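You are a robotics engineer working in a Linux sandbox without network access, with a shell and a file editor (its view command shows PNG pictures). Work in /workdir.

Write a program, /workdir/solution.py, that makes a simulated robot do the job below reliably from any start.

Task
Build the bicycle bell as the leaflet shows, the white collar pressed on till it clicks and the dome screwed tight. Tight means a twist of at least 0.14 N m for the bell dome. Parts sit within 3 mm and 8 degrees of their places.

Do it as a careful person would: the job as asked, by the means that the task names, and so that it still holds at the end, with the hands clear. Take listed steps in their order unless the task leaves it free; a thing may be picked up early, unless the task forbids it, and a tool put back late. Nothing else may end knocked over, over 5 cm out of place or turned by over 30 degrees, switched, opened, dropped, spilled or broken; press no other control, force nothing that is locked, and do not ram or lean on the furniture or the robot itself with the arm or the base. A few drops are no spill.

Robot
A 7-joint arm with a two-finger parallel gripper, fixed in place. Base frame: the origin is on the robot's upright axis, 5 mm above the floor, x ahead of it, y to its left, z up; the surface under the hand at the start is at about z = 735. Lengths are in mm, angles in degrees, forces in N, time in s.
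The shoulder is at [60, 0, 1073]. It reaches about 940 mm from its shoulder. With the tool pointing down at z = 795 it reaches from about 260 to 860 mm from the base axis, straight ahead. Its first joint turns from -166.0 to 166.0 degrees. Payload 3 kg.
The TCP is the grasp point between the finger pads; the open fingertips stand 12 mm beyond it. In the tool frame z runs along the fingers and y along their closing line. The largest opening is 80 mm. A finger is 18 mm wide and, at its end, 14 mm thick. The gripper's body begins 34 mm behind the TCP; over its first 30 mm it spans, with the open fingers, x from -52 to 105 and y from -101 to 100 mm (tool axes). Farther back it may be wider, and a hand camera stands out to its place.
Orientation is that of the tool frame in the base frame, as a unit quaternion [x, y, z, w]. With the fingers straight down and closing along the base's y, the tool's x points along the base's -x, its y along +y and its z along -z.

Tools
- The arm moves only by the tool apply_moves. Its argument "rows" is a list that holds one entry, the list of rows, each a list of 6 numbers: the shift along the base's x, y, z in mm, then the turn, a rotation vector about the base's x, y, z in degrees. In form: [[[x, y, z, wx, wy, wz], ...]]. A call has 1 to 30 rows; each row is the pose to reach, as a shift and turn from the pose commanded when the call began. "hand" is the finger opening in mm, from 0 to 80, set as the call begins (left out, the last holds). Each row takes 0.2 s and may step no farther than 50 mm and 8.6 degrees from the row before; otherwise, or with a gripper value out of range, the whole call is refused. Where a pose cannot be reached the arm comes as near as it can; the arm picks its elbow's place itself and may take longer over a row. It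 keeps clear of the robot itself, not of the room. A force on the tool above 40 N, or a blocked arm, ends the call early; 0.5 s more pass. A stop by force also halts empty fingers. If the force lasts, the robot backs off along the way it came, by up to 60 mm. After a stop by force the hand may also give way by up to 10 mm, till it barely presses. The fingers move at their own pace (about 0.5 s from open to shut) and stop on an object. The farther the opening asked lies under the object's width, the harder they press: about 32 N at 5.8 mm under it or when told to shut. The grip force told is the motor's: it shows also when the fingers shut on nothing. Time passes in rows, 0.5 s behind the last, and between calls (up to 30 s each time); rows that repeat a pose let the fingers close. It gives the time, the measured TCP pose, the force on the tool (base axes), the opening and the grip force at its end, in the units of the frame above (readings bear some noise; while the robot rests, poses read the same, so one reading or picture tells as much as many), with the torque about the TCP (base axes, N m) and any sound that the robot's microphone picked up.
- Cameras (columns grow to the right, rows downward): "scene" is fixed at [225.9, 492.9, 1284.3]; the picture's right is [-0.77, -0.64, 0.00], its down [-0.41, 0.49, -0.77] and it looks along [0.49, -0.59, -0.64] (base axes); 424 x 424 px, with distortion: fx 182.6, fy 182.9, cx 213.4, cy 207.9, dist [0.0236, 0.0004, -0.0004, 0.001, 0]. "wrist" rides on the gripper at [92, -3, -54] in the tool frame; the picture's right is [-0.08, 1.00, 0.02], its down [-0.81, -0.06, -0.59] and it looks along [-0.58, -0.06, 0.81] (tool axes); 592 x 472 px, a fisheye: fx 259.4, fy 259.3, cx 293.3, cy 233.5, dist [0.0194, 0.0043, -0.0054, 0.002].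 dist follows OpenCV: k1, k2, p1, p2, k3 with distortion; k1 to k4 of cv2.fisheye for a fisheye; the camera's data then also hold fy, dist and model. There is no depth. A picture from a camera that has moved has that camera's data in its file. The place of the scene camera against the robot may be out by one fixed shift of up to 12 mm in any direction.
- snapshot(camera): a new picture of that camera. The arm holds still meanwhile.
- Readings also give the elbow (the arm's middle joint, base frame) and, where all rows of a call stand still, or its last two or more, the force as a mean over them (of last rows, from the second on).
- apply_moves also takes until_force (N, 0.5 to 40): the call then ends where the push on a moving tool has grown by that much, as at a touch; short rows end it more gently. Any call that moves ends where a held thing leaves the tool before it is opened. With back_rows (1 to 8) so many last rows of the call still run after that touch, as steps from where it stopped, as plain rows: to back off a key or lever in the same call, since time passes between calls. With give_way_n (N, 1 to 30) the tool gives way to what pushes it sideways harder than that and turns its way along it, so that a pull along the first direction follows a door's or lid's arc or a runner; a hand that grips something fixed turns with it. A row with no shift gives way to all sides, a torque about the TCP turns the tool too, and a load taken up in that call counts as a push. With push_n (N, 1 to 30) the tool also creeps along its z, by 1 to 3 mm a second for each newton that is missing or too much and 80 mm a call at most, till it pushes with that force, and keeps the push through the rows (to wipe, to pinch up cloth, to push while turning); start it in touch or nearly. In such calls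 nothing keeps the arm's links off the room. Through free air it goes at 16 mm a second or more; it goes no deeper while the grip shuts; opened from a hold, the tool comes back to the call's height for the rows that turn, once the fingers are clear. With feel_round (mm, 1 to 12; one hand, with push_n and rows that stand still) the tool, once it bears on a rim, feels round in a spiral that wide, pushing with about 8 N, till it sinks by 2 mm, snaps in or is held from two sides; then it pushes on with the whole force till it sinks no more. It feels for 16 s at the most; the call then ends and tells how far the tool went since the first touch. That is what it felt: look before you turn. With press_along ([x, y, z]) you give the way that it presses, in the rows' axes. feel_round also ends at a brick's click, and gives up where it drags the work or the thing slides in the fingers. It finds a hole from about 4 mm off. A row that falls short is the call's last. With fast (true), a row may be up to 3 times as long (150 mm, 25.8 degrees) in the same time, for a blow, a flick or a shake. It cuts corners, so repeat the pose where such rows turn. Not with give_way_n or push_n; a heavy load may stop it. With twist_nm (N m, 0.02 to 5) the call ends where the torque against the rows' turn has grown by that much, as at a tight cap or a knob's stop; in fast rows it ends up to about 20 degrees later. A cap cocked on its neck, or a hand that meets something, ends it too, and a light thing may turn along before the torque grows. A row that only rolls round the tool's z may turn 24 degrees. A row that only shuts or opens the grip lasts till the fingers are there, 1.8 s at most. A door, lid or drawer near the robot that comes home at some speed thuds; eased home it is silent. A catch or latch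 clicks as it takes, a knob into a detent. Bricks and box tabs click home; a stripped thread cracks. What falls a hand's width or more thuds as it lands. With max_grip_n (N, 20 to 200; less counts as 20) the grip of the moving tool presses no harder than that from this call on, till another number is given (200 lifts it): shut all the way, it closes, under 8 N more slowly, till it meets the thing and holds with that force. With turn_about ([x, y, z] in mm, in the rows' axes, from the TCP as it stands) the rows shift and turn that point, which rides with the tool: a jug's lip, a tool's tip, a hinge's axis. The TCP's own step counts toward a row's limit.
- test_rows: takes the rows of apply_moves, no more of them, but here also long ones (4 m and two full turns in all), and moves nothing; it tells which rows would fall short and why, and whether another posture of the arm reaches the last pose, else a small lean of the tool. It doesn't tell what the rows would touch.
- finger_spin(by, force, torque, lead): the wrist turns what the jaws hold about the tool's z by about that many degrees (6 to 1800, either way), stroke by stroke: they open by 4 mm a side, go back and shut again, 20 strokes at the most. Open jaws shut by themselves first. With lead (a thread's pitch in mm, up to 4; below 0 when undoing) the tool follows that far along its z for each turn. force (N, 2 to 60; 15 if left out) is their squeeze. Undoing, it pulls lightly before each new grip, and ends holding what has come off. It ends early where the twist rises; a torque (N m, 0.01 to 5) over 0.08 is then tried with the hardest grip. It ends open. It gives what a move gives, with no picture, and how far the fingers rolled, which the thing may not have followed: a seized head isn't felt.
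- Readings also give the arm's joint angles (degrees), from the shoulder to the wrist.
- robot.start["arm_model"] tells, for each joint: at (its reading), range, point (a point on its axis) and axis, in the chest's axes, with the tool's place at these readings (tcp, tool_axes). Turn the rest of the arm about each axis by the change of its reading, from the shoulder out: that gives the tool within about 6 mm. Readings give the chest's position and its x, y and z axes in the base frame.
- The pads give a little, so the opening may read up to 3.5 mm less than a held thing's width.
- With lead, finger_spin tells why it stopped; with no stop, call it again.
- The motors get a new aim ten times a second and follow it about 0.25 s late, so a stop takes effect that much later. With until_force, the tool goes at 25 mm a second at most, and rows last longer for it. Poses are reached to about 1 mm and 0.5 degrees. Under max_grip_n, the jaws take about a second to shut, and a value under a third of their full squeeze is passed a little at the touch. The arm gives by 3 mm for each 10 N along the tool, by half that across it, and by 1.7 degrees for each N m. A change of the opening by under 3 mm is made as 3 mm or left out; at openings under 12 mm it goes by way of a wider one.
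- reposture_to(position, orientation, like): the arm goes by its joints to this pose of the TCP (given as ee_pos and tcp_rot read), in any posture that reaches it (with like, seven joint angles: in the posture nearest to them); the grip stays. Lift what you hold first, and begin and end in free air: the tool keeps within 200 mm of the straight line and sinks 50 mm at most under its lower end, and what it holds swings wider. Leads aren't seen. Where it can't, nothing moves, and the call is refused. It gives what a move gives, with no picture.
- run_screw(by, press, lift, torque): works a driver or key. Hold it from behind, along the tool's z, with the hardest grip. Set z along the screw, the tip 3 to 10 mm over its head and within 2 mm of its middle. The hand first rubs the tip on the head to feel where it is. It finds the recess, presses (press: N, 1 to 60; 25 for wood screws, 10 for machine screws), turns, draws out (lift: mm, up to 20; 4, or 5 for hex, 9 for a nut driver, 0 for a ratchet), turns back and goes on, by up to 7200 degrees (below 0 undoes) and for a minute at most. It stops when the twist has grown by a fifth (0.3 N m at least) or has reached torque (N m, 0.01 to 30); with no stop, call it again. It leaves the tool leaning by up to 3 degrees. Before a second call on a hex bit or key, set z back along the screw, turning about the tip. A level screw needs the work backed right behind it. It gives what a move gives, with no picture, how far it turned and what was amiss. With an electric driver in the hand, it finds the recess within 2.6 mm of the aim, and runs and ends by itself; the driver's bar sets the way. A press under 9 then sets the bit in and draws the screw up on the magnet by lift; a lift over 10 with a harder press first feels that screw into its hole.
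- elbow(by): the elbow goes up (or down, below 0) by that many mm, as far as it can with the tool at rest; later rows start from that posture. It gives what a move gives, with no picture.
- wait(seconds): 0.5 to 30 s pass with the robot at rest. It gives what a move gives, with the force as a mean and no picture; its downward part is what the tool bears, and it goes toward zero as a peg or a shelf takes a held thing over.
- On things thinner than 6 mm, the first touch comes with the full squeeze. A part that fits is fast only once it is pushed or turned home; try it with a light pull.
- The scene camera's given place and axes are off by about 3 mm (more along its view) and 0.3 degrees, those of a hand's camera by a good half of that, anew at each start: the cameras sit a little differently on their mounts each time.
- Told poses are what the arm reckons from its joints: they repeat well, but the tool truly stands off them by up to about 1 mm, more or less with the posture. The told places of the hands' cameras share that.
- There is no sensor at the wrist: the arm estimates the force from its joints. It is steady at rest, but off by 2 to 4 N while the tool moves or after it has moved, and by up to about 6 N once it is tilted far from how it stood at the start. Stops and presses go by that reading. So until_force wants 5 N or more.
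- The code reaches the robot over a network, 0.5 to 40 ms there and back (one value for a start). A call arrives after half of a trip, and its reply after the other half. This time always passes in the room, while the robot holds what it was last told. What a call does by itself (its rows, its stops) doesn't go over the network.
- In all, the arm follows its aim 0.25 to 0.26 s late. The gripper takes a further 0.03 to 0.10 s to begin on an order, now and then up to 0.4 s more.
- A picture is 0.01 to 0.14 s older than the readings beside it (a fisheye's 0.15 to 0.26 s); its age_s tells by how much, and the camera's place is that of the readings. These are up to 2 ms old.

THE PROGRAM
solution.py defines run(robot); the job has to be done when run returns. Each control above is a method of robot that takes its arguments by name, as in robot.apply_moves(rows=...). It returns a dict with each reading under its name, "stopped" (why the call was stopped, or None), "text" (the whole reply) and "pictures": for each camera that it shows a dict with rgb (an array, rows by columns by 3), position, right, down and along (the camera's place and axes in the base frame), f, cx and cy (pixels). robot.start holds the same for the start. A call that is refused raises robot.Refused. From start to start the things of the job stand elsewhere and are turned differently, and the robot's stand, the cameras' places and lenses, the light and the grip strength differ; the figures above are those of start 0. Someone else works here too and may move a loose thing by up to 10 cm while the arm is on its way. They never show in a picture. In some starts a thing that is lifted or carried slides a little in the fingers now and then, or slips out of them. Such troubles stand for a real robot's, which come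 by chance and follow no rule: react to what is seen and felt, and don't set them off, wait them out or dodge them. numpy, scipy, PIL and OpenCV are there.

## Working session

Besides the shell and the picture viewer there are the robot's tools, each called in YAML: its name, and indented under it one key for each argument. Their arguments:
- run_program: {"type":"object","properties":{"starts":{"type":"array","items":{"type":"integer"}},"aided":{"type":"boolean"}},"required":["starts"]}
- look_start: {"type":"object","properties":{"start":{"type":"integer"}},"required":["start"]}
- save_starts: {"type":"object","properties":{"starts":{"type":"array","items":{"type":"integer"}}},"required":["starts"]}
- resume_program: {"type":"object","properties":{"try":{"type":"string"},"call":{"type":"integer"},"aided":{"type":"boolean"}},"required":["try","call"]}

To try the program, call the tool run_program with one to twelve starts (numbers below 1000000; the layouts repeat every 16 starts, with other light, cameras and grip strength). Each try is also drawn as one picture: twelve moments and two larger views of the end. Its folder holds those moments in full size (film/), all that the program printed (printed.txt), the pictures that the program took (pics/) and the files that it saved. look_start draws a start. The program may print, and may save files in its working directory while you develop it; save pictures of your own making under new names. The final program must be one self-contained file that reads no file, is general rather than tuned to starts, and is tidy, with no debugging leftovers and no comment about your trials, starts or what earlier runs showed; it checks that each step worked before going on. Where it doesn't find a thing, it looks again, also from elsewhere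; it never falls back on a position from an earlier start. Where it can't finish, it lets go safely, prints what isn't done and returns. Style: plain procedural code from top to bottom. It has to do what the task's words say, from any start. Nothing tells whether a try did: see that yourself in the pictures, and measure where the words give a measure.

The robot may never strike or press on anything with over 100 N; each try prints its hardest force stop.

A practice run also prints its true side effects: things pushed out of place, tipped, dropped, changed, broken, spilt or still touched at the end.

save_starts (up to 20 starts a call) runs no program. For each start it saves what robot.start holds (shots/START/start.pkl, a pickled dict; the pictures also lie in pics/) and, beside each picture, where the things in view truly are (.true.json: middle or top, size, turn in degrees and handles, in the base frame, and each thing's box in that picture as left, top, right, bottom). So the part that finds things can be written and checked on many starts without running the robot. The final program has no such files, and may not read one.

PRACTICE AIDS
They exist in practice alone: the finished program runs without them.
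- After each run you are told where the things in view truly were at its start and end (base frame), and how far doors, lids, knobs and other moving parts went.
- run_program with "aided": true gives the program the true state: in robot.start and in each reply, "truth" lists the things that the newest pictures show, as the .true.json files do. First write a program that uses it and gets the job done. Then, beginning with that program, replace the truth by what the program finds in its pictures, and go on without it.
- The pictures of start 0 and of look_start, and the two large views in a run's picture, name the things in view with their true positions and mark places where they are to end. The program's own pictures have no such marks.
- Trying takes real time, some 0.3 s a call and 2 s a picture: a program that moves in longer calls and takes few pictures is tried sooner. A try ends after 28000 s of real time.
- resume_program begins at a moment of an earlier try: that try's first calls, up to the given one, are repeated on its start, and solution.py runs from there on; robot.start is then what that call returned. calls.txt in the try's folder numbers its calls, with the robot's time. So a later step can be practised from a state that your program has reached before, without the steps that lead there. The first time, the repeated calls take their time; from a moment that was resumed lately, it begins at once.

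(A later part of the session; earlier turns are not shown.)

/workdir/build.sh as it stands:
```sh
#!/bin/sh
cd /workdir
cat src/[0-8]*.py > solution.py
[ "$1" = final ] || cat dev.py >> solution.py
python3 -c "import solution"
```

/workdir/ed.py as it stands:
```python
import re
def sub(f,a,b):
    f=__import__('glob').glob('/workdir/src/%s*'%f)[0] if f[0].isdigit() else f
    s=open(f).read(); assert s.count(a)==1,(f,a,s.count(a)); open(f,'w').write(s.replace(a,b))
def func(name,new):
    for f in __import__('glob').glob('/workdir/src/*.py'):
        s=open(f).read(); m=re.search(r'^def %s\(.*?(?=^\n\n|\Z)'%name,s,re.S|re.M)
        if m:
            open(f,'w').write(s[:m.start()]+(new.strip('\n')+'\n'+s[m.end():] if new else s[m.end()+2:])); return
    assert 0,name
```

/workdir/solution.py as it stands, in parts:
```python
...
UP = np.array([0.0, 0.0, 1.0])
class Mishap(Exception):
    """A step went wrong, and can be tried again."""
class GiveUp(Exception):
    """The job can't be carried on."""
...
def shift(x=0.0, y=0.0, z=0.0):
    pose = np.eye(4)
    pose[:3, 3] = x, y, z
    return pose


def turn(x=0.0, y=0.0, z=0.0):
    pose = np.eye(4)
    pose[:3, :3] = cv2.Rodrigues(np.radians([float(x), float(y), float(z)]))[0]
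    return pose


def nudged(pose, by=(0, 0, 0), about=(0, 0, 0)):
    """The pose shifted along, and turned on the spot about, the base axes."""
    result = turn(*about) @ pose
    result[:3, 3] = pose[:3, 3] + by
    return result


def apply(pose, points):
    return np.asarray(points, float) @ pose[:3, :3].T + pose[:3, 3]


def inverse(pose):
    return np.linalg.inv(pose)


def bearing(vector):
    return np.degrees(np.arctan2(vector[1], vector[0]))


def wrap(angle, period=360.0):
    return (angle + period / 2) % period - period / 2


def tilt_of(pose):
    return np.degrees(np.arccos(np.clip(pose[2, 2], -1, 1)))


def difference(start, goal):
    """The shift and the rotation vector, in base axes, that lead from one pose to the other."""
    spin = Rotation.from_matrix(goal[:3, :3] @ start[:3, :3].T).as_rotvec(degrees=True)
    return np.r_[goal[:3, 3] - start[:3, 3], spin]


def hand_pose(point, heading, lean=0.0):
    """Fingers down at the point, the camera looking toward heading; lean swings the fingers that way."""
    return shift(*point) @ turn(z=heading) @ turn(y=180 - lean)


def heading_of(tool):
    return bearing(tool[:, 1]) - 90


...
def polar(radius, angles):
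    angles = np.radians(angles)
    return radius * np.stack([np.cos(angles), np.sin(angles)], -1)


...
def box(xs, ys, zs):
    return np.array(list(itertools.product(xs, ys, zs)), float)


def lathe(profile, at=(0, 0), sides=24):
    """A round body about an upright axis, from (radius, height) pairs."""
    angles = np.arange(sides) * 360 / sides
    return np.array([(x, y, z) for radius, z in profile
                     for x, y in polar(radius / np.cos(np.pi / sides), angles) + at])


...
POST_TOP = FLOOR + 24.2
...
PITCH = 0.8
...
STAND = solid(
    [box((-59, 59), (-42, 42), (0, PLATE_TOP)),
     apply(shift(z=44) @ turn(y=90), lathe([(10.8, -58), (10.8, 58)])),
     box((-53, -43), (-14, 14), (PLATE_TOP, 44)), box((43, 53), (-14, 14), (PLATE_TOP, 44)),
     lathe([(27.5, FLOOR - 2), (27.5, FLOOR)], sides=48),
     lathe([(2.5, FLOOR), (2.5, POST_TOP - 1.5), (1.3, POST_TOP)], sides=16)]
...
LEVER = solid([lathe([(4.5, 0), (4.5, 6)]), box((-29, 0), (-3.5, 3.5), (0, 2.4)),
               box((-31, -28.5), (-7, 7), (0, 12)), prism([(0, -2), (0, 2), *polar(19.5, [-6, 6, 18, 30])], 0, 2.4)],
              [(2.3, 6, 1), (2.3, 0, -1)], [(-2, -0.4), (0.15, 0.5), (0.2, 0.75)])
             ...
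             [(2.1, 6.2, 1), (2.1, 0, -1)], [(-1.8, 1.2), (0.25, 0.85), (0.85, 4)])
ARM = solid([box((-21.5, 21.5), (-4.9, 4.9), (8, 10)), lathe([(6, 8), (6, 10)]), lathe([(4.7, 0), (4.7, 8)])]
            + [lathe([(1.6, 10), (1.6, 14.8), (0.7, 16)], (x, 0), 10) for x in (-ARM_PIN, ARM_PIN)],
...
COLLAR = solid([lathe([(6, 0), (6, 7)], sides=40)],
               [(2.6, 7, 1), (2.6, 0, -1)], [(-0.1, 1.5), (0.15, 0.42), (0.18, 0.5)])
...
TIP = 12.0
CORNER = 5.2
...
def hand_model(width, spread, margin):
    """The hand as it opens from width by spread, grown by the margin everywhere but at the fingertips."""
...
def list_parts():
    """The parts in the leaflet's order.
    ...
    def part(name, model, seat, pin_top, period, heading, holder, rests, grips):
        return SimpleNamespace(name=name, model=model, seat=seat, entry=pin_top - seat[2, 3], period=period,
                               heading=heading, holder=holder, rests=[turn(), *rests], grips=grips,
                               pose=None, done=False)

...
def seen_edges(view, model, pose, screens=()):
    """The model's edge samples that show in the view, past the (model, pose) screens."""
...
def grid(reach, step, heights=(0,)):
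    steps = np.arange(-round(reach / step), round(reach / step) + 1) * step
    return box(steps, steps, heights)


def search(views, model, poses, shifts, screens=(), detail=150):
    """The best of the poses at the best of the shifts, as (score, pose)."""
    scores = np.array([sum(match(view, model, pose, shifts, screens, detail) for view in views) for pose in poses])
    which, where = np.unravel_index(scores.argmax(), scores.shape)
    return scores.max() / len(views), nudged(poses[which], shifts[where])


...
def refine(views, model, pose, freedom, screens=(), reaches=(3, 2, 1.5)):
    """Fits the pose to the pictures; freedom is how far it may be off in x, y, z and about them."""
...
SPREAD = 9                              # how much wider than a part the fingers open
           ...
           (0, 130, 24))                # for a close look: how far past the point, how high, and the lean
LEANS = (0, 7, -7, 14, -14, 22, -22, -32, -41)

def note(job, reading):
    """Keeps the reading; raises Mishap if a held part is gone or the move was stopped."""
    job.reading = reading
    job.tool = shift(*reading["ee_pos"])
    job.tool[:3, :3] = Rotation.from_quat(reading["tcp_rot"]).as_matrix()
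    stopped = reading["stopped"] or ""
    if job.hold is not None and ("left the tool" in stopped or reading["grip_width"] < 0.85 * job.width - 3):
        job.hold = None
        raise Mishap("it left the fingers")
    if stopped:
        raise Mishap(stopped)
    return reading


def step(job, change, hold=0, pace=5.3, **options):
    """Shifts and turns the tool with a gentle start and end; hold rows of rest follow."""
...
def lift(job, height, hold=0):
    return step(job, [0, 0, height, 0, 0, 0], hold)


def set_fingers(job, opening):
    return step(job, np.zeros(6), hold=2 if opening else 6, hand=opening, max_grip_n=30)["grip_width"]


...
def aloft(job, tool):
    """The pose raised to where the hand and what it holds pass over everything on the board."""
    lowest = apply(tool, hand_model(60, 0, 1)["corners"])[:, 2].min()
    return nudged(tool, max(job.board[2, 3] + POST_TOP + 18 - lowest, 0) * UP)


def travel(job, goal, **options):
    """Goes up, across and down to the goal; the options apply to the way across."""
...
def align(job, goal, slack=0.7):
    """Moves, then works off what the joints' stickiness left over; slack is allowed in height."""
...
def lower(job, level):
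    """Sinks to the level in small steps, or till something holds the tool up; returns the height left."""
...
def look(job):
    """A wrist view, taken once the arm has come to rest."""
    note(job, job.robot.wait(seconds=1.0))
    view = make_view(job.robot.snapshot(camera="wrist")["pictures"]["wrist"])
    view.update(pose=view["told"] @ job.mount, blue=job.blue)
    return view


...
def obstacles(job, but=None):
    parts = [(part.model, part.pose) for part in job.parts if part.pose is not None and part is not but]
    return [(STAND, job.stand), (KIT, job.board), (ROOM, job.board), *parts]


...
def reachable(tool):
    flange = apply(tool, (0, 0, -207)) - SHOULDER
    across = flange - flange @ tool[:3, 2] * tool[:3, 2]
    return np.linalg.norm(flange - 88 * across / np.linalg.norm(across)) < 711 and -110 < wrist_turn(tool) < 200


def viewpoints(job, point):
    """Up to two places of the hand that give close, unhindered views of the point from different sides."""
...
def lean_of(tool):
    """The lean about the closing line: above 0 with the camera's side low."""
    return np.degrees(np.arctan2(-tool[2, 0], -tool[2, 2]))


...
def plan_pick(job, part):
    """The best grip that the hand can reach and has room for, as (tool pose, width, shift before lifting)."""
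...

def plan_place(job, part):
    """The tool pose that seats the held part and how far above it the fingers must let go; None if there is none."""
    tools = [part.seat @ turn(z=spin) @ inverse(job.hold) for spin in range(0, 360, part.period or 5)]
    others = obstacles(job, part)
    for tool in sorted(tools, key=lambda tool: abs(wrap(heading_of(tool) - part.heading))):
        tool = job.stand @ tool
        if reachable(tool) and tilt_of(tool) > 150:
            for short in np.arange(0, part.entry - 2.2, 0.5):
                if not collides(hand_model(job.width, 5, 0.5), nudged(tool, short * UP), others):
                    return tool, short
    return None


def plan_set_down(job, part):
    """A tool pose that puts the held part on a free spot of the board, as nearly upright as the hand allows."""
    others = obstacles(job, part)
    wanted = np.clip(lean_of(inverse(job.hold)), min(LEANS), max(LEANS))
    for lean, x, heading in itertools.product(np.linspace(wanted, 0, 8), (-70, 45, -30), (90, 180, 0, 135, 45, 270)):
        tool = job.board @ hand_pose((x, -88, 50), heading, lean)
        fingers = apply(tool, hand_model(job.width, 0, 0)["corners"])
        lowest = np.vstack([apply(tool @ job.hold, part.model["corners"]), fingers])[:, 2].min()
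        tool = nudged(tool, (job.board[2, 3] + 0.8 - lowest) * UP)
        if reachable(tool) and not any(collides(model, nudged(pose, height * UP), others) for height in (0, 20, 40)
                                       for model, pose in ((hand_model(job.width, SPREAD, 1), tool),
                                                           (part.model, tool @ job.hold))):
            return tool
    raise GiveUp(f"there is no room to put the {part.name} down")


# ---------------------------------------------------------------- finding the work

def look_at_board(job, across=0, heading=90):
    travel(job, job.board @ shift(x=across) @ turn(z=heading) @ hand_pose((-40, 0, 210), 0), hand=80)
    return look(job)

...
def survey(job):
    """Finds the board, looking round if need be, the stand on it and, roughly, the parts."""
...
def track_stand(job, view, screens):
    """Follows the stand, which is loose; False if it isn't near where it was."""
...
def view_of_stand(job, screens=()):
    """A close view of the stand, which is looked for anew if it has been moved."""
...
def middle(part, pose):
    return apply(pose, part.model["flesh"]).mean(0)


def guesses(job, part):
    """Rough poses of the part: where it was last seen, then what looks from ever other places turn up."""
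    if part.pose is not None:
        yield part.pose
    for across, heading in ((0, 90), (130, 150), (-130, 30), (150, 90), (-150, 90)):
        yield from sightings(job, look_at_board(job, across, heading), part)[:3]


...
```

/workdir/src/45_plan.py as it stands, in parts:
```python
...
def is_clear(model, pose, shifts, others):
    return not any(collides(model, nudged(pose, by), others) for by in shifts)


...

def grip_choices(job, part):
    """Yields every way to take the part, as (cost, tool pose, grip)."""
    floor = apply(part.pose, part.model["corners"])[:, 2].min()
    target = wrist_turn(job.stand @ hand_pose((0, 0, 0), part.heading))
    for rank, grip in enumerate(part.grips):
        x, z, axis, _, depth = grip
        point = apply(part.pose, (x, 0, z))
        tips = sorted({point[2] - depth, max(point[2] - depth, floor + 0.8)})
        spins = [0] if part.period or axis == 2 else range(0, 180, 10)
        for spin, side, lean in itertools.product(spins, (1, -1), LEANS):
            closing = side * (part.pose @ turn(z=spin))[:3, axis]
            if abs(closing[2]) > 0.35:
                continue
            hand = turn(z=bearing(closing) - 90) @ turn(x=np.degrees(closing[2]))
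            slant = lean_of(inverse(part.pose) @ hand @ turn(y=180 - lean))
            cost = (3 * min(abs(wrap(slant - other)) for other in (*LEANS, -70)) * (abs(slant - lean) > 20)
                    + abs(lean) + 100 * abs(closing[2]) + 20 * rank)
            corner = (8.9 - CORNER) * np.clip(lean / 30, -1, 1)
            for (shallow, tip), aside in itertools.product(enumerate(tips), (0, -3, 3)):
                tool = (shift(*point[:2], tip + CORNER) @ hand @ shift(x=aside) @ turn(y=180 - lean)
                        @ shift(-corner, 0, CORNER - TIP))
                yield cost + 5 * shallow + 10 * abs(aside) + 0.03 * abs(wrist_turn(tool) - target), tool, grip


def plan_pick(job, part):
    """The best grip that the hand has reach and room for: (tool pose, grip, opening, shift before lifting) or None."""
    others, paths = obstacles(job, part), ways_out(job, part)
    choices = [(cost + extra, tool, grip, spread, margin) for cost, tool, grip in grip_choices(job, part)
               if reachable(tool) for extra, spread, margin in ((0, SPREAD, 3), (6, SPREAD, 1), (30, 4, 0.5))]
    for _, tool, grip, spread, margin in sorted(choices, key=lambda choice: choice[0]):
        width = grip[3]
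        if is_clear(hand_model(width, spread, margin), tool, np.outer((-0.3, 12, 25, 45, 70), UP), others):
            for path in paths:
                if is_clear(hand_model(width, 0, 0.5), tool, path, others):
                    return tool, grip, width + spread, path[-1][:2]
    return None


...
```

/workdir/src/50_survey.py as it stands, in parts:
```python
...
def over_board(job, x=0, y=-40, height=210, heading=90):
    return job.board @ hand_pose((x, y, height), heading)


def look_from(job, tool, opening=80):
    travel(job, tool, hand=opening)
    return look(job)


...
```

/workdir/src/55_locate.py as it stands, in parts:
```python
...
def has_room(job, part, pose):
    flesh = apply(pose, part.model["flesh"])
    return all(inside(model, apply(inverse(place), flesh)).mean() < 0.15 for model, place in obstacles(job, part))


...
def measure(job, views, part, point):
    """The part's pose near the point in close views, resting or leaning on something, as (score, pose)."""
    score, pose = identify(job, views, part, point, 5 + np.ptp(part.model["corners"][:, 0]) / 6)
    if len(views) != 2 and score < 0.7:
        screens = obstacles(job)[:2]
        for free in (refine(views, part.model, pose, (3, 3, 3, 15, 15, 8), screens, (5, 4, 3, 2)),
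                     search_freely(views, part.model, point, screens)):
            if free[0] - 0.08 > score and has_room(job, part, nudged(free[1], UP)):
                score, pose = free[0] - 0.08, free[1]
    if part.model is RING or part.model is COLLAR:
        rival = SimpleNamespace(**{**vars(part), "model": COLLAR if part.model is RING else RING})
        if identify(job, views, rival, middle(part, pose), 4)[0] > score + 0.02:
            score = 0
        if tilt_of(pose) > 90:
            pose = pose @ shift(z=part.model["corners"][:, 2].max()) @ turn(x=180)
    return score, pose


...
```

View /workdir/my/a.png

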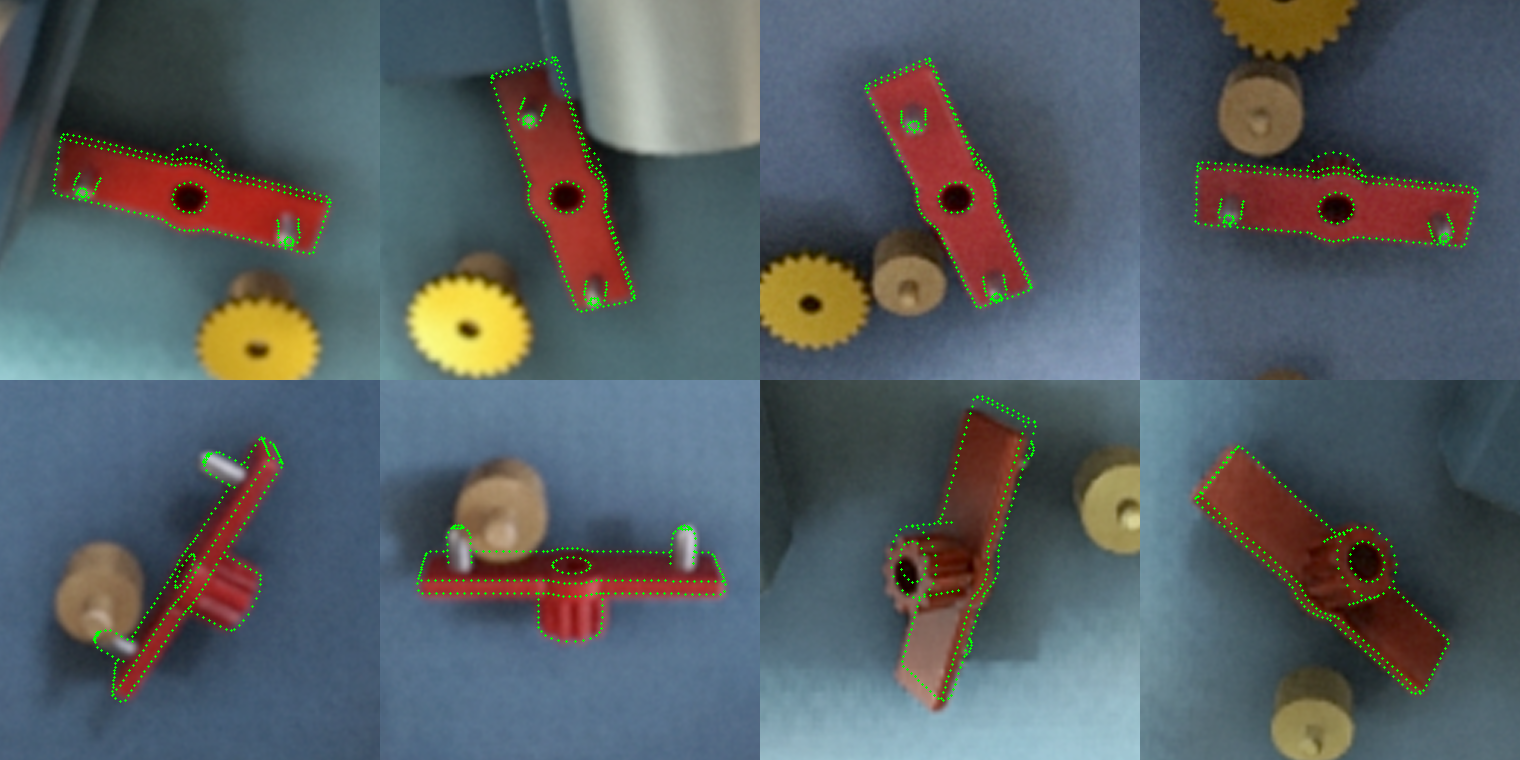

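```bash
cd /workdir && python3 - <<'E'
from ed import *
sub('20','box((-21.5, 21.5), (-4.9, 4.9), (8, 10)), lathe([(6, 8), (6, 10)]), lathe([(4.7, 0), (4.7, 8)])]','box((-21.5, 21.5), (-4.9, 4.9), (7.5, 10)), lathe([(6, 7.5), (6, 10)]), lathe([(4.7, 0), (4.7, 7.5)])]')
sub('55','len(views) != 2 and score < 0.7','len(views) != 2 and score < 0.52')
sub('55','''            if free[0] - 0.08 > score and has_room(job, part, nudged(free[1], UP)):
                score, pose = free[0] - 0.08, free[1]''','''            if free[0] - 0.06 > score and has_room(job, part, nudged(free[1], 2 * UP)):
                score, pose = free[0] - 0.06, free[1]''')
func('locate','''
def inspect(job, part, point):
    """Looks at the point from two sides, and from a third unless the part plainly is on its holder."""
    places = list(itertools.islice(viewpoints(job, point, STEEP_LOOKS), 2))
    views = [look_from(job, place, 60) for place in places]
    if len(views) == 2:
        score, pose = measure(job, views, part, point)
        if score > 0.48 and tilt_of(pose) < 1 and 7 < pose[2, 3] - job.board[2, 3] < 12:
            return score, pose
    views += [look_from(job, place, 60) for place in itertools.islice(viewpoints(job, point, SLANT_LOOKS), 1)]
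    return measure(job, views, part, point) if views else (0, None)


def locate(job, part):
    for _ in range(2):
        tried = []
        for point in guesses(job, part):
            if all(np.linalg.norm(point - other) > 5 for other in tried):
                score, pose = inspect(job, part, point)
                part.pose = pose if score > 0.38 else None
                if part.pose is not None:
                    return
                tried.append(point)
    raise GiveUp(f"the {part.name} wasn't found")
''')
sub('45','''def plan_place(job, part):''','''def plan_drag(job, part):
    """A pose in which the shut fingertips bear on the part, and a shift that slides it into the open."""
    others, centre = obstacles(job, part), middle(part, part.pose)
    points = np.vstack([apply(pose, model["edges"][:, 0]) for model, pose in others])
    raised = points[points[:, 2] > job.board[2, 3] + 3, :2]
    points = apply(part.pose, part.model["edges"][:, 0])
    radius = np.ptp(part.model["corners"][:, 1]) / 2
    top = points[np.hypot(*(points - centre)[:, :2].T) < radius + 1, 2].max()

    def merit(by):
        end = centre + by
        off_board = max((np.abs(apply(inverse(job.board), end)[:2]) - (215, 105)).max(), 0)
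        return min(np.hypot(*(raised - end[:2]).T).min(), 35) - 0.3 * np.hypot(*end[:2]) - off_board

    shifts = [job.stand[:3, :2] @ polar(length, way) for length in (25, 45, 70) for way in range(0, 360, 15)]
    for by in sorted(shifts, key=merit, reverse=True):
        path = np.outer(np.linspace(0, 1, 10), by)
        if is_clear(part.model, nudged(part.pose, 1.5 * UP), path[1:], others):
            for lean, heading, share in itertools.product(LEANS, range(0, 360, 20), (0, 0.7)):
                touch = [*(centre + share * radius * by / np.linalg.norm(by))[:2], top + CORNER]
                tool = hand_pose(touch, bearing(centre) + heading, lean) @ fingertip(lean)
                if reachable(tool) and is_clear(hand_model(0, 0, 1), tool, [*path, *APPROACH], others):
                    return tool, by
    raise GiveUp(f"the {part.name} lies where the hand can't get at it")


def plan_place(job, part):''')
sub('45','''def grip_choices(job, part):''','''def fingertip(lean):
    """Leads from the middle of the fingertips' lowest rounding to the TCP."""
    return shift((CORNER - 8.9) * np.clip(lean / 30, -1, 1), 0, CORNER - TIP)


def grip_choices(job, part):''')
sub('45','''            slant = lean_of(inverse(part.pose) @ hand @ turn(y=180 - lean))
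            cost = (3 * min(abs(wrap(slant - other)) for other in (*LEANS, -70)) * (abs(slant - lean) > 20)
                    + abs(lean) + 100 * abs(closing[2]) + 20 * rank)
            corner = (8.9 - CORNER) * np.clip(lean / 30, -1, 1)
''','''            upright = lean_of(inverse(part.pose) @ hand @ turn(y=180 - lean))
            tilt_left = 120 if axis == 2 else abs(upright - np.clip(upright, min(LEANS), max(LEANS)))
            cost = 3 * tilt_left + abs(lean) + 100 * abs(closing[2]) + 20 * rank
''')
sub('45','''                tool = (shift(*point[:2], tip + CORNER) @ hand @ shift(x=aside) @ turn(y=180 - lean)
                        @ shift(-corner, 0, CORNER - TIP))
''','''                tool = shift(*point[:2], tip + CORNER) @ hand @ shift(x=aside) @ turn(y=180 - lean) @ fingertip(lean)
''')
sub('45','np.outer((-0.3, 12, 25, 45, 70), UP)','APPROACH')
sub('40','''LEANS = (''','''APPROACH = np.outer((-0.3, 12, 25, 45, 70), UP)
LEANS = (''')
func('plan_set_down','''
def plan_set_down(job, part):
    """A tool pose that puts the held part on a free spot of the board, as nearly upright as the hand allows.

    A round part that is upside down needs an almost level hand, which can't come quite down to the board.
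    """
    others, upright = obstacles(job, part), lean_of(inverse(job.hold))
    wanted = 0 if abs(job.hold[1, 2]) > 0.7 else np.clip(upright, min(LEANS), max(LEANS))
    ways = [(lean, 0.8) for lean in np.linspace(wanted, 0, 8)]
    if wanted and not part.period and upright < -130:
        ways = [(max(upright + 64, -90), gap) for gap in range(1, 45, 3)] + ways
    for (lean, gap), x, heading in itertools.product(ways, (90, -95, 0), (90, 180, 0, 150, 30, 135, 45, 270)):
        tool = job.board @ hand_pose((x, -97, 50), heading, lean)
        fingers = apply(tool, hand_model(job.width, 0, 0)["corners"])
        lowest = np.vstack([apply(tool @ job.hold, part.model["corners"]), fingers])[:, 2].min()
        tool = nudged(tool, (job.board[2, 3] + gap - lowest) * UP)
        if (reachable(tool) and is_clear(hand_model(job.width, SPREAD, 1), tool, APPROACH, others)
                and is_clear(part.model, tool @ job.hold, APPROACH, others)):
            return tool
    raise GiveUp(f"there is no room to put the {part.name} down")
''')
sub('25','pose=None, done=False)','pose=None, taken=False, done=False)')
sub('40','''    stopped = reading["stopped"] or ""
''','''    job.clicked |= any(sound in (reading.get("heard") or "") for sound in ("snap", "click"))
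    stopped = reading["stopped"] or ""
''')
E
cat > src/60_steps.py <<'E'
# ---------------------------------------------------------------- handling a part

def fingers(job):
    return hand_model(round(job.reading["grip_width"]), 0, 0), job.tool


def take_hold(job, part, grip, opening):
    """Shuts the fingers on the part and keeps its pose in the hand."""
    x, z, _, width, _ = grip
    reading = set_fingers(job, 0)
    if not max(width - 4, 1) < reading < width + 2.5:
        set_fingers(job, opening)
        raise Mishap(f"the fingers shut to {reading} mm")
    job.hold, job.width, part.taken = inverse(job.tool) @ part.pose, width, True
    job.hold[1, 3] -= apply(job.hold, (x, 0, z))[1]


def let_go(job, part, spread):
    part.pose, job.hold = job.tool @ job.hold, None
    set_fingers(job, job.width + spread)


def go_over(job, part, tool, opening):
    """Brings the fingers over the part and makes sure that it is still there."""
    above = apply(part.pose, part.model["corners"])[:, 2].max() + TIP + 12 - tool[2, 3]
    travel(job, nudged(tool, above * UP), hand=opening)
    view, screens = look(job), [fingers(job), *obstacles(job)[:2]]
    if len(seen_edges(view, part.model, part.pose, screens)) > 0.6 * len(seen_edges(view, part.model, part.pose)):
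        score, pose = search([view], part.model, [part.pose], grid(4, 0.5), screens)
        if score < 0.2 or np.linalg.norm(difference(pose, part.pose)) > 2.5:
            raise Mishap("it isn't where it was a moment ago")


def drag(job, part):
    """Slides the part under the fingertips to where it can be taken."""
    tool, by = plan_drag(job, part)
    go_over(job, part, tool, 0)
    align(job, nudged(tool, 4 * UP), slack=1.2)
    lower(job, tool[2, 3] - 1)
    rows = np.outer(np.r_[np.zeros(4), np.linspace(0, 1, 20)], [*by, 0, 0, 0])
    note(job, job.robot.apply_moves(rows=[rows.tolist()], push_n=5, press_along=[0, 0, -1]))
    part.pose = nudged(part.pose, by)


def pick(job, part):
    locate(job, part)
    plan = plan_pick(job, part)
    if plan is None:
        drag(job, part)
        raise Mishap("it had to be slid into the open")
    tool, grip, opening, aside = plan
    go_over(job, part, tool, opening)
    align(job, nudged(tool, (3 if opening == grip[3] + SPREAD else 9) * UP), slack=1.2)
    if lower(job, tool[2, 3]) > 2:
        raise Mishap("the fingers met something on the way down")
    take_hold(job, part, grip, opening)
    part.pose = None
    lift(job, 3 if aside.any() else 10, hold=1)
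    if aside.any():
        step(job, [*aside, 0, 0, 0, 0], hold=1)


def check_hold(job, part, view):
    """Measures whether the part has slid or tipped in the fingers."""
    screens = [fingers(job)]
    pivot = job.tool @ shift(z=TIP - 2)
    tips = range(-24, 25, 2) if part.model is LEVER else [0]
    poses = [pivot @ turn(y=tip) @ inverse(pivot) @ job.tool @ job.hold for tip in tips]
    before = search([view], part.model, [job.tool @ job.hold], grid(0, 1, np.arange(-0.8, 0.9, 0.2)), screens)[0]
    score, pose = search([view], part.model, poses, grid(0, 1, np.arange(-8, 2, 0.2)), screens)
    if score > before + 0.06:
        job.hold = inverse(job.tool) @ pose


def place(job, part):
    """Carries the held part to its pin, feeds it on and lets go."""
    travel(job, aloft(job, plan_place(job, part)[0]))
    view = look(job)
    if not track_stand(job, view, [fingers(job), (part.model, job.tool @ job.hold)]):
        raise Mishap("the stand isn't where it was")
    check_hold(job, part, view)
    tool, short = plan_place(job, part)
    for offset in [(0, 0), *polar(1.1, [0, 180, 90, 270]), *polar(2.0, range(0, 360, 45))]:
        aim = nudged(tool, apply(turn(z=heading_of(tool)), (*offset, part.entry + 2.5)))
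        align(job, aim, slack=1.2)
        if lower(job, tool[2, 3] + short) + short < part.entry - 2:
            return let_go(job, part, 5)
        lift(job, 3, hold=1)
    raise Mishap("it didn't go onto its pin")


def set_down(job, part):
    tool = plan_set_down(job, part)
    travel(job, nudged(tool, 8 * UP))
    lift(job, 0, hold=2)
    lower(job, tool[2, 3])
    let_go(job, part, SPREAD)
    step(job, [*(-15 * job.tool[:3, 2]), 0, 0, 0], hold=2)


def seat_error(job, part):
    """Looks at the stand: the part's height over its seat and its turn from it, both endless if it isn't there."""
    view = view_of_stand(job, [(part.model, part.seat)])
    screens = [(STAND, job.stand)] + [(p.model, p.pose) for p in job.parts if p.done and p is not part]
    seat = job.stand @ part.seat
    poses = [seat @ turn(z=yaw) for yaw in (range(-90, 90, 3) if part.period else [0])]
    rough = search([view], part.model, poses, grid(0.4, 0.4, np.arange(-4, part.entry + 1, 0.5)), screens)[1]
    score, pose = refine([view], part.model, rough, (0.1, 0.1, 2, 0, 0, 3 * bool(part.period)), screens, (2, 1.5))
    if score < 0.25:
        return np.inf, np.inf
    part.pose = pose
    return difference(seat, pose)[[2, 5]]


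def square(job, part, twist):
    """Turns the lever or the arm on its pin by shutting the fingers on one end, where that end belongs."""
    x, z = (-29.7, 6) if part.model is LEVER else (-18, 8.3)
    tool = job.stand @ part.seat @ hand_pose((x, 0, z + TIP), 0)
    opening = 22 + 60 * np.tan(np.radians(abs(twist)))
    travel(job, nudged(tool, 12 * UP), hand=opening)
    align(job, nudged(tool, 3 * UP), slack=1.2)
    lower(job, tool[2, 3])
    set_fingers(job, 0)
    set_fingers(job, 22)


def is_seated(job, part):
    height, twist = seat_error(job, part)
    if height < 2.2 and 3 < abs(twist) < 35:
        square(job, part, twist)
        height, twist = seat_error(job, part)
    return height < (12 if part.model is COLLAR else 2.2) and abs(twist) < 5.5


# ---------------------------------------------------------------- the steps of the job

def fit(job, part):
    """Puts the part on its pin, from wherever it now is, and sees that it sits there."""
    if job.hold is not None:
        set_down(job, part)
    if not (part.taken and is_seated(job, part)):
        pick(job, part)
        place(job, part)
        if not is_seated(job, part):
            raise Mishap("it doesn't sit in its place")
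    part.done = True


def straighten(job, part):
    if not is_seated(job, part):
        raise Mishap("it isn't straight")


def press(job, collar):
    """Pushes on the collar's top, one finger each side of the post, till it clicks."""
    view_of_stand(job)
    tool = job.stand @ hand_pose((0, 0, POST_TOP + TIP + 2), 180)
    travel(job, nudged(tool, 4 * UP), hand=7.5)
    align(job, tool, slack=1.2)
    free = job.reading["force"][2]
    for _ in range(40):
        if job.clicked or lift(job, -1.0, hold=1)["force"][2] - free > 31:
            break
    lift(job, 25)
    if not job.clicked and seat_error(job, collar)[0] > 0.9:
        raise Mishap("it didn't click")


def turn_dome(job):
    """Turns the held dome clockwise by one stroke, or till the twist stands well above that of free running."""
    end, rise = job.turned + STROKE, 0.0
    while job.turned < end:
        angle = min(4 if rise > 0.1 else 20 if job.turned < THREAD - 180 else 8, end - job.turned)
        job.twists.append(step(job, [0, 0, 0, 0, 0, -angle], pace=10)["wrist_torque"][2])
        job.turned += angle
        free = np.median(job.twists[-45:])
        rise = job.twists[-1] - free
        if np.mean(job.twists[-2:]) - free > 0.26 or rise > 0.36:
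            return


def tighten(job, dome):
    """Screws the dome down; the twist on it is what the wrist is relieved of as the fingers open."""
    if job.hold is not None:
        let_go(job, dome, SPREAD)
    view_of_stand(job)
    for stroke in range(26):
        dome.pose = job.stand @ dome.seat @ shift(z=-PITCH * min(job.turned, THREAD) / 360)
        tool = dome.pose @ hand_pose((0, 0, TIP + 2), dome.heading)
        if stroke:
            step(job, difference(job.tool, tool) * [0, 0, 0, 0, 0, 1], pace=11)
        else:
            travel(job, tool, hand=58 + SPREAD)
        align(job, tool)
        take_hold(job, dome, dome.grips[0], 58 + SPREAD)
        lift(job, -1.2)
        turn_dome(job)
        twist = lift(job, 1.0)["wrist_torque"][2]
        let_go(job, dome, SPREAD)
        twist -= job.reading["wrist_torque"][2]
        if twist > TIGHT:
            print(f"dome: tight at {twist:.2f} N m")
            return
    raise GiveUp("the dome doesn't get tight")


def persist(job, action, part):
    for _ in range(12 if action is fit else 3):
        try:
            return action(job, part)
        except Mishap as mishap:
            print(f"{part.name}: {mishap}")
    raise GiveUp(f"every try to {action.__name__} the {part.name} went wrong")


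def clear_away(job, part):
    """Lets go of whatever is held, where it can't fall, and takes the hand away from the work."""
    if job.hold is not None and part.done:
        let_go(job, part, SPREAD)
    elif job.hold is not None:
        set_down(job, part)
    if job.clutter is not None:
        travel(job, over_board(job))


def run(robot):
    job = SimpleNamespace(robot=robot, parts=list_parts(), mount=np.eye(4), board=None, stand=None, clutter=None,
                          blue=None, hold=None, width=0, clicked=False, turned=0, twists=[])
    note(job, robot.start)
    lever, gear, arm, left_ring, right_ring, collar, dome = job.parts
    steps = [(fit, lever), (fit, gear), (fit, arm), (fit, left_ring), (straighten, arm), (fit, right_ring),
             (fit, collar), (press, collar), (straighten, arm), (straighten, lever), (fit, dome), (tighten, dome)]
    try:
        survey(job)
        while steps:
            persist(job, *steps[0])
            steps.pop(0)
        print("The bell is built.")
    except (GiveUp, Mishap, robot.Refused) as trouble:
        print(f"Stopped: {trouble}. Not done:", ", ".join(f"{action.__name__} {part.name}" for action, part in steps))
    try:
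        clear_away(job, steps[0][1] if steps else dome)
    except (GiveUp, Mishap, robot.Refused) as trouble:
        print(f"The hand couldn't be taken away: {trouble}")
E
python3 - <<'E'
from ed import *
sub('45','''the fingers must let go; None if there is none."""''','''the fingers must let go."""''')
sub('45','''                    return tool, short
    return None''','''                    return tool, short
    raise Mishap("it has to be put down and taken another way")''')
E
cat > dev.py <<'E'


# ======== development logging
import pickle, time, traceback
np.set_printoptions(suppress=True, precision=2, linewidth=170)
LOG = []; OUT = {'log': LOG}; TAG = ['survey']; JOB = []; LINES = []; DROPS = {}; DROP_P = 0
def P4(p): return np.r_[p[:3, 3], bearing(p[:, 0]), tilt_of(p)].round(1).tolist()
def say(*a):
    LINES.append('%6.1f ' % (JOB[0].reading['clock'] if JOB else 0) + ' '.join(map(str, a)))
def truth(p):
    key = 'ring' if 'ring' in p.name else p.name
    return [(B4(shift(*t['centre']))[:3], round(wrap(t['yaw'] - bearing(JOB[0].board[:, 0]))), t['tilt']) for t in LOG[-1]['truth'] or [] if key in t['name']] or ''
class Spy:
    def __init__(s, r): s.r = r
    def __getattr__(s, k): return getattr(s.r, k)
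    def snapshot(s, **k):
        r = s.r.snapshot(**k); j = JOB[0]
        LOG.append(dict(j.reading, tag=TAG[-1], pictures=r['pictures'], truth=r.get('truth'), hold=j.hold, stand=j.stand, poses=[p.pose for p in j.parts], done=[p.done for p in j.parts]))
        return r
    def apply_moves(s, **k):
        if TAG[-1] in DROPS and JOB[0].hold is not None:
            d = np.linalg.norm(np.array(k['rows'][0])[:, :3], axis=1)
            if d[-1] > DROPS[TAG[-1]]:
                s.r.apply_moves(rows=[(np.array(k['rows'][0]) * DROPS.pop(TAG[-1]) / d[-1]).tolist()])
                r = dict(s.r.apply_moves(rows=[[[0] * 6] * 3], hand=min(80, JOB[0].width + 20))); r['stopped'] = 'TEST left the tool'
                say('TESTDROP', TAG[-1], B4(shift(*r['ee_pos']))[:3]); return r
            DROPS[TAG[-1]] -= d[-1]
        r = s.r.apply_moves(**k)
        if r.get('heard') and 'thud' not in r['heard']: say('HEARD', r['heard'], TAG[-1], r['force'])
        if r['stopped']: say('STOPPED', r['stopped'][:70], TAG[-1], 'at', B4(shift(*r['ee_pos']))[:3])
        if np.linalg.norm(r['force']) > 12 and 'press' not in TAG[-1]: say('FORCE', r['force'], TAG[-1], B4(shift(*r['ee_pos']))[:3])
        OUT.setdefault('moves', []).append((r['clock'], TAG[-1], k['rows'][0][-1], r['ee_pos'], r['force'], r['wrist_torque'], r['grip_width']))
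        return r
def wrapf(name, after=None, tag=False):
    f = globals()[name]
    @functools.wraps(f)
    def g(*a, **k):
        if tag: TAG.append(name + (' ' + a[1].name if len(a) > 1 and hasattr(a[1], 'name') else ''))
        try: r = f(*a, **k)
        finally:
            if tag: TAG.pop()
        if after: after(r, *a)
        return r
    globals()[name] = g
_note = note
def note(job, r):
    JOB[:] = [job]; return _note(job, r)
LAST = {}
wrapf('refine', lambda r, *a: LAST.update(refine=r[0]))
wrapf('search', lambda r, *a: (LAST.update(search2=LAST.get('search'), search=r[0]), TAG[-1].startswith('go_over') and say(' pregrasp %.2f' % r[0], difference(a[2][0], r[1])[:3])))
B4 = lambda p: P4(inverse(JOB[0].board) @ p)
HL = lambda t: '%s head %.0f lean %.0f' % (B4(t)[:3], wrap(heading_of(inverse(JOB[0].board) @ t)), lean_of(t))
for n in ('calibrate', 'pick', 'place', 'set_down', 'press', 'tighten', 'go_over', 'drag'): wrapf(n, tag=True)
wrapf('square', lambda r, j, p, t: say('squared', p.name), True)
wrapf('inspect', lambda r, j, p, pt: say('inspect', p.name, '%.2f' % r[0], r[1] is not None and B4(r[1]), '#%d' % len(LOG), truth(p)), True)
wrapf('sightings', lambda r, j, v, p: say(' sightings', p.name, [np.round(B4(x)[:3]).astype(int).tolist() for x in r[:3]]))
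wrapf('locate', None, True)
wrapf('plan_pick', lambda r, j, p: say(' plan_pick', r and HL(r[0]), r and r[1:3], r[3] if r and r[3].any() else ''))
wrapf('plan_drag', lambda r, j, p: say(' plan_drag', HL(r[0]), r[1] @ j.board[:3, :3]))
wrapf('plan_set_down', lambda r, j, p: say(' plan_set_down', HL(r), B4(r @ j.hold)))
wrapf('plan_place', lambda r, j, p: LAST.update(place=(HL(r[0]), float(r[1]))))
wrapf('take_hold', lambda r, j, p, *a: 'tighten' in TAG[-1] or say(' grip', j.reading['grip_width'], P4(j.hold)))
wrapf('lower', lambda r, j, l: r and say(' lower left %.1f' % r, j.reading['force'], TAG[-1]))
wrapf('check_hold', lambda r, j, p, v: say(' hold %.2f %.2f' % (LAST['search2'], LAST['search']), P4(j.hold), LAST['place']))
wrapf('track_stand', lambda r, j, *a: say(' stand %.2f' % LAST['refine'], B4(j.stand)))
wrapf('seat_error', lambda r, j, p: say('seat', p.name, '%.2f' % LAST['refine'], r, '#%d' % len(LOG), truth(p)), True)
_print = print
def print(*a): say('PRINT', *a); _print(*a)
_run = run
def run(robot):
    rng = np.random.default_rng(int(robot.start['pictures']['wrist']['rgb'].sum()))
    for p, far in zip(list_parts(), (160, 108, 170, 190, 110, 108, 190)):
        if rng.random() < DROP_P: DROPS['place ' + p.name] = rng.uniform(40, 85 + far - 10)
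    try: _run(Spy(robot))
    except Exception: _print(traceback.format_exc()[-900:])
    finally:
        j = JOB[0]; OUT.update(mount=j.mount, stand=j.stand, board=j.board, blue=j.blue, clutter=j.clutter)
        open('log.txt', 'w').write('\n'.join(LINES) + '\n'); pickle.dump(OUT, open('log.pkl', 'wb'))
E
./build.sh
df -h . | tail -1
```

```text
/dev/vda        252G  3.0G   79G   4% /
```

run_program:
  starts: [2,7,3,6]
  aided: true

```text
start 2: the program ran to its end; ended at 549 s after 401 calls; force stops 0; side effects: none; picture: runs/022_start2/film.png
truly, at the start (base frame, mm): thumb lever middle [597.0, 533.0, 756.0], turned 2.0 degrees; gear wheel middle [709.0, 478.0, 754.0], turned 81.0 degrees; striker arm middle [701.0, 540.0, 759.0], turned 116.0 degrees; striker ring middle [634.0, 253.0, 754.0], turned -92.0 degrees; bell dome middle [696.0, 191.0, 753.0], turned 152.0 degrees; bell stand middle [684.0, 368.0, 785.0], turned -82.0 degrees; bell kit board middle [674.0, 367.0, 754.0], turned -82.0 degrees
truly, at the end (base frame, mm): thumb lever middle [671.0, 384.0, 810.0], turned -84.0 degrees; bell dome middle [684.0, 368.0, 823.0], turned -125.0 degrees; bell stand middle [684.0, 368.0, 785.0], turned -82.0 degrees; bell kit board middle [674.0, 367.0, 754.0], turned -82.0 degrees; bell leaflet middle [907.0, 399.0, 863.0], turned -82.0 degrees
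right ring: it doesn't sit in its place
striker arm: it isn't straight
striker arm: it isn't straight
Traceback (most recent call last):
  File "solution.py", line 1325, in run
    try: _run(Spy(robot))
         ~~~~^^^^^^^^^^^^
  File "solution.py", line 1243, in run
    persist(job, *steps[0])
    ~~~~~~~^^^^^^^^^^^^^^^^
  File "solution.py", line 1217, in persist
    return action(job, part)
  File "solution.py", line 1290, in g
    try: r = f(*a, **k)
             ~^^^^^^^^^
  File "solution.py", line 1195, in tighten
    dome.pose = job.stand @ dome.seat @ shift(z=-PITCH * min(job.turned, THREAD) / 360)
                                                                         ^^^^^^
NameError: name 'THREAD' is not defined. Did you mean: 'SPREAD'?

start 7: the program ran to its end; ended at 561 s after 403 calls; force stops 0; side effects: none; picture: runs/022_start7/film.png
truly, at the start (base frame, mm): thumb lever middle [715.0, 302.0, 773.0], turned -140.0 degrees; striker arm middle [817.0, 299.0, 776.0], turned 80.0 degrees; bell dome middle [740.0, -68.0, 770.0], turned -165.0 degrees; folded blue t-shirt middle [637.0, -322.0, 799.0], turned -95.0 degrees; folded blue t-shirt middle [639.0, -321.0, 778.0], turned -94.0 degrees; folded blue t-shirt middle [641.0, -329.0, 757.0], turned -97.0 degrees
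truly, at the end (base frame, mm): thumb lever middle [752.0, 154.0, 827.0], turned -96.0 degrees; bell dome middle [762.0, 136.0, 840.0], turned 125.0 degrees; bell stand middle [762.0, 136.0, 802.0], turned -95.0 degrees; bell kit board middle [752.0, 137.0, 771.0], turned -95.0 degrees; bell leaflet middle [985.0, 115.0, 880.0], turned -95.0 degrees
striker arm: it isn't straight
Traceback (most recent call last):
  File "solution.py", line 1325, in run
    try: _run(Spy(robot))
         ~~~~^^^^^^^^^^^^
  File "solution.py", line 1243, in run
    persist(job, *steps[0])
    ~~~~~~~^^^^^^^^^^^^^^^^
  File "solution.py", line 1217, in persist
    return action(job, part)
  File "solution.py", line 1290, in g
    try: r = f(*a, **k)
             ~^^^^^^^^^
  File "solution.py", line 1195, in tighten
    dome.pose = job.stand @ dome.seat @ shift(z=-PITCH * min(job.turned, THREAD) / 360)
                                                                         ^^^^^^
NameError: name 'THREAD' is not defined. Did you mean: 'SPREAD'?

start 3: the program ran to its end; ended at 781 s after 593 calls; force stops 1, the hardest at 55 N; side effects: none; picture: runs/022_start3/film.png
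truly, at the start (base frame, mm): thumb lever middle [564.0, 549.0, 764.0], turned -128.0 degrees; gear wheel middle [673.0, 505.0, 762.0], turned -85.0 degrees; striker arm middle [665.0, 567.0, 767.0], turned 156.0 degrees; bell dome middle [654.0, 207.0, 761.0], turned 152.0 degrees
truly, at the end (base frame, mm): thumb lever middle [632.0, 413.0, 818.0], turned -85.0 degrees; bell dome middle [646.0, 396.0, 831.0], turned 94.0 degrees; bell stand middle [646.0, 396.0, 793.0], turned -83.0 degrees; bell kit board middle [636.0, 395.0, 761.0], turned -83.0 degrees; bell leaflet middle [873.0, 423.0, 870.0], turned -82.0 degrees
gear: stopped in row 1: the force on the tool passed its limit at 55 N (the readings are from after the stop); the commanded pose is now the measured one
collar: it didn't go onto its pin
Traceback (most recent call last):
  File "solution.py", line 1325, in run
    try: _run(Spy(robot))
         ~~~~^^^^^^^^^^^^
  File "solution.py", line 1243, in run
    persist(job, *steps[0])
    ~~~~~~~^^^^^^^^^^^^^^^^
  File "solution.py", line 1217, in persist
    return action(job, part)
  File "solution.py", line 1290, in g
    try: r = f(*a, **k)
             ~^^^^^^^^^
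  File "solution.py", line 1195, in tighten
    dome.pose = job.stand @ dome.seat @ shift(z=-PITCH * min(job.turned, THREAD) / 360)
                                                                         ^^^^^^
NameError: name 'THREAD' is not defined. Did you mean: 'SPREAD'?

start 6: the program ran to its end; ended at 888 s after 657 calls; force stops 0; side effects: none; picture: runs/022_start6/film.png
truly, at the start (base frame, mm): thumb lever middle [574.0, 458.0, 762.0], turned 116.0 degrees; gear wheel middle [704.0, 436.0, 760.0], turned 103.0 degrees; striker arm middle [692.0, 497.0, 765.0], turned -178.0 degrees; striker ring middle [644.0, 207.0, 760.0], turned 90.0 degrees; striker ring middle [655.0, 152.0, 760.0], turned 83.0 degrees; retaining collar middle [745.0, 235.0, 762.0], turned 12.0 degrees; bell dome middle [805.0, 139.0, 759.0], turned -148.0 degrees; folded blue t-shirt middle [701.0, -149.0, 788.0], turned -78.0 degrees; folded blue t-shirt middle [702.0, -148.0, 767.0], turned -77.0 degrees; folded blue t-shirt middle [707.0, -155.0, 746.0], turned -80.0 degrees
truly, at the end (base frame, mm): thumb lever middle [672.0, 340.0, 816.0], turned -78.0 degrees; bell dome middle [686.0, 325.0, 830.0], turned -133.0 degrees; bell stand middle [686.0, 325.0, 792.0], turned -78.0 degrees; bell kit board middle [677.0, 323.0, 760.0], turned -78.0 degrees; bell leaflet middle [901.0, 413.0, 869.0], turned -79.0 degrees
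lever: it didn't go onto its pin
lever: it left the fingers
lever: it has to be put down and taken another way
striker arm: it isn't straight
striker arm: it isn't straight
Traceback (most recent call last):
  File "solution.py", line 1325, in run
    try: _run(Spy(robot))
         ~~~~^^^^^^^^^^^^
  File "solution.py", line 1243, in run
    persist(job, *steps[0])
    ~~~~~~~^^^^^^^^^^^^^^^^
  File "solution.py", line 1217, in persist
    return action(job, part)
  File "solution.py", line 1290, in g
    try: r = f(*a, **k)
             ~^^^^^^^^^
  File "solution.py", line 1195, in tighten
    dome.pose = job.stand @ dome.seat @ shift(z=-PITCH * min(job.turned, THREAD) / 360)
                                                                         ^^^^^^
NameError: name 'THREAD' is not defined. Did you mean: 'SPREAD'?
```

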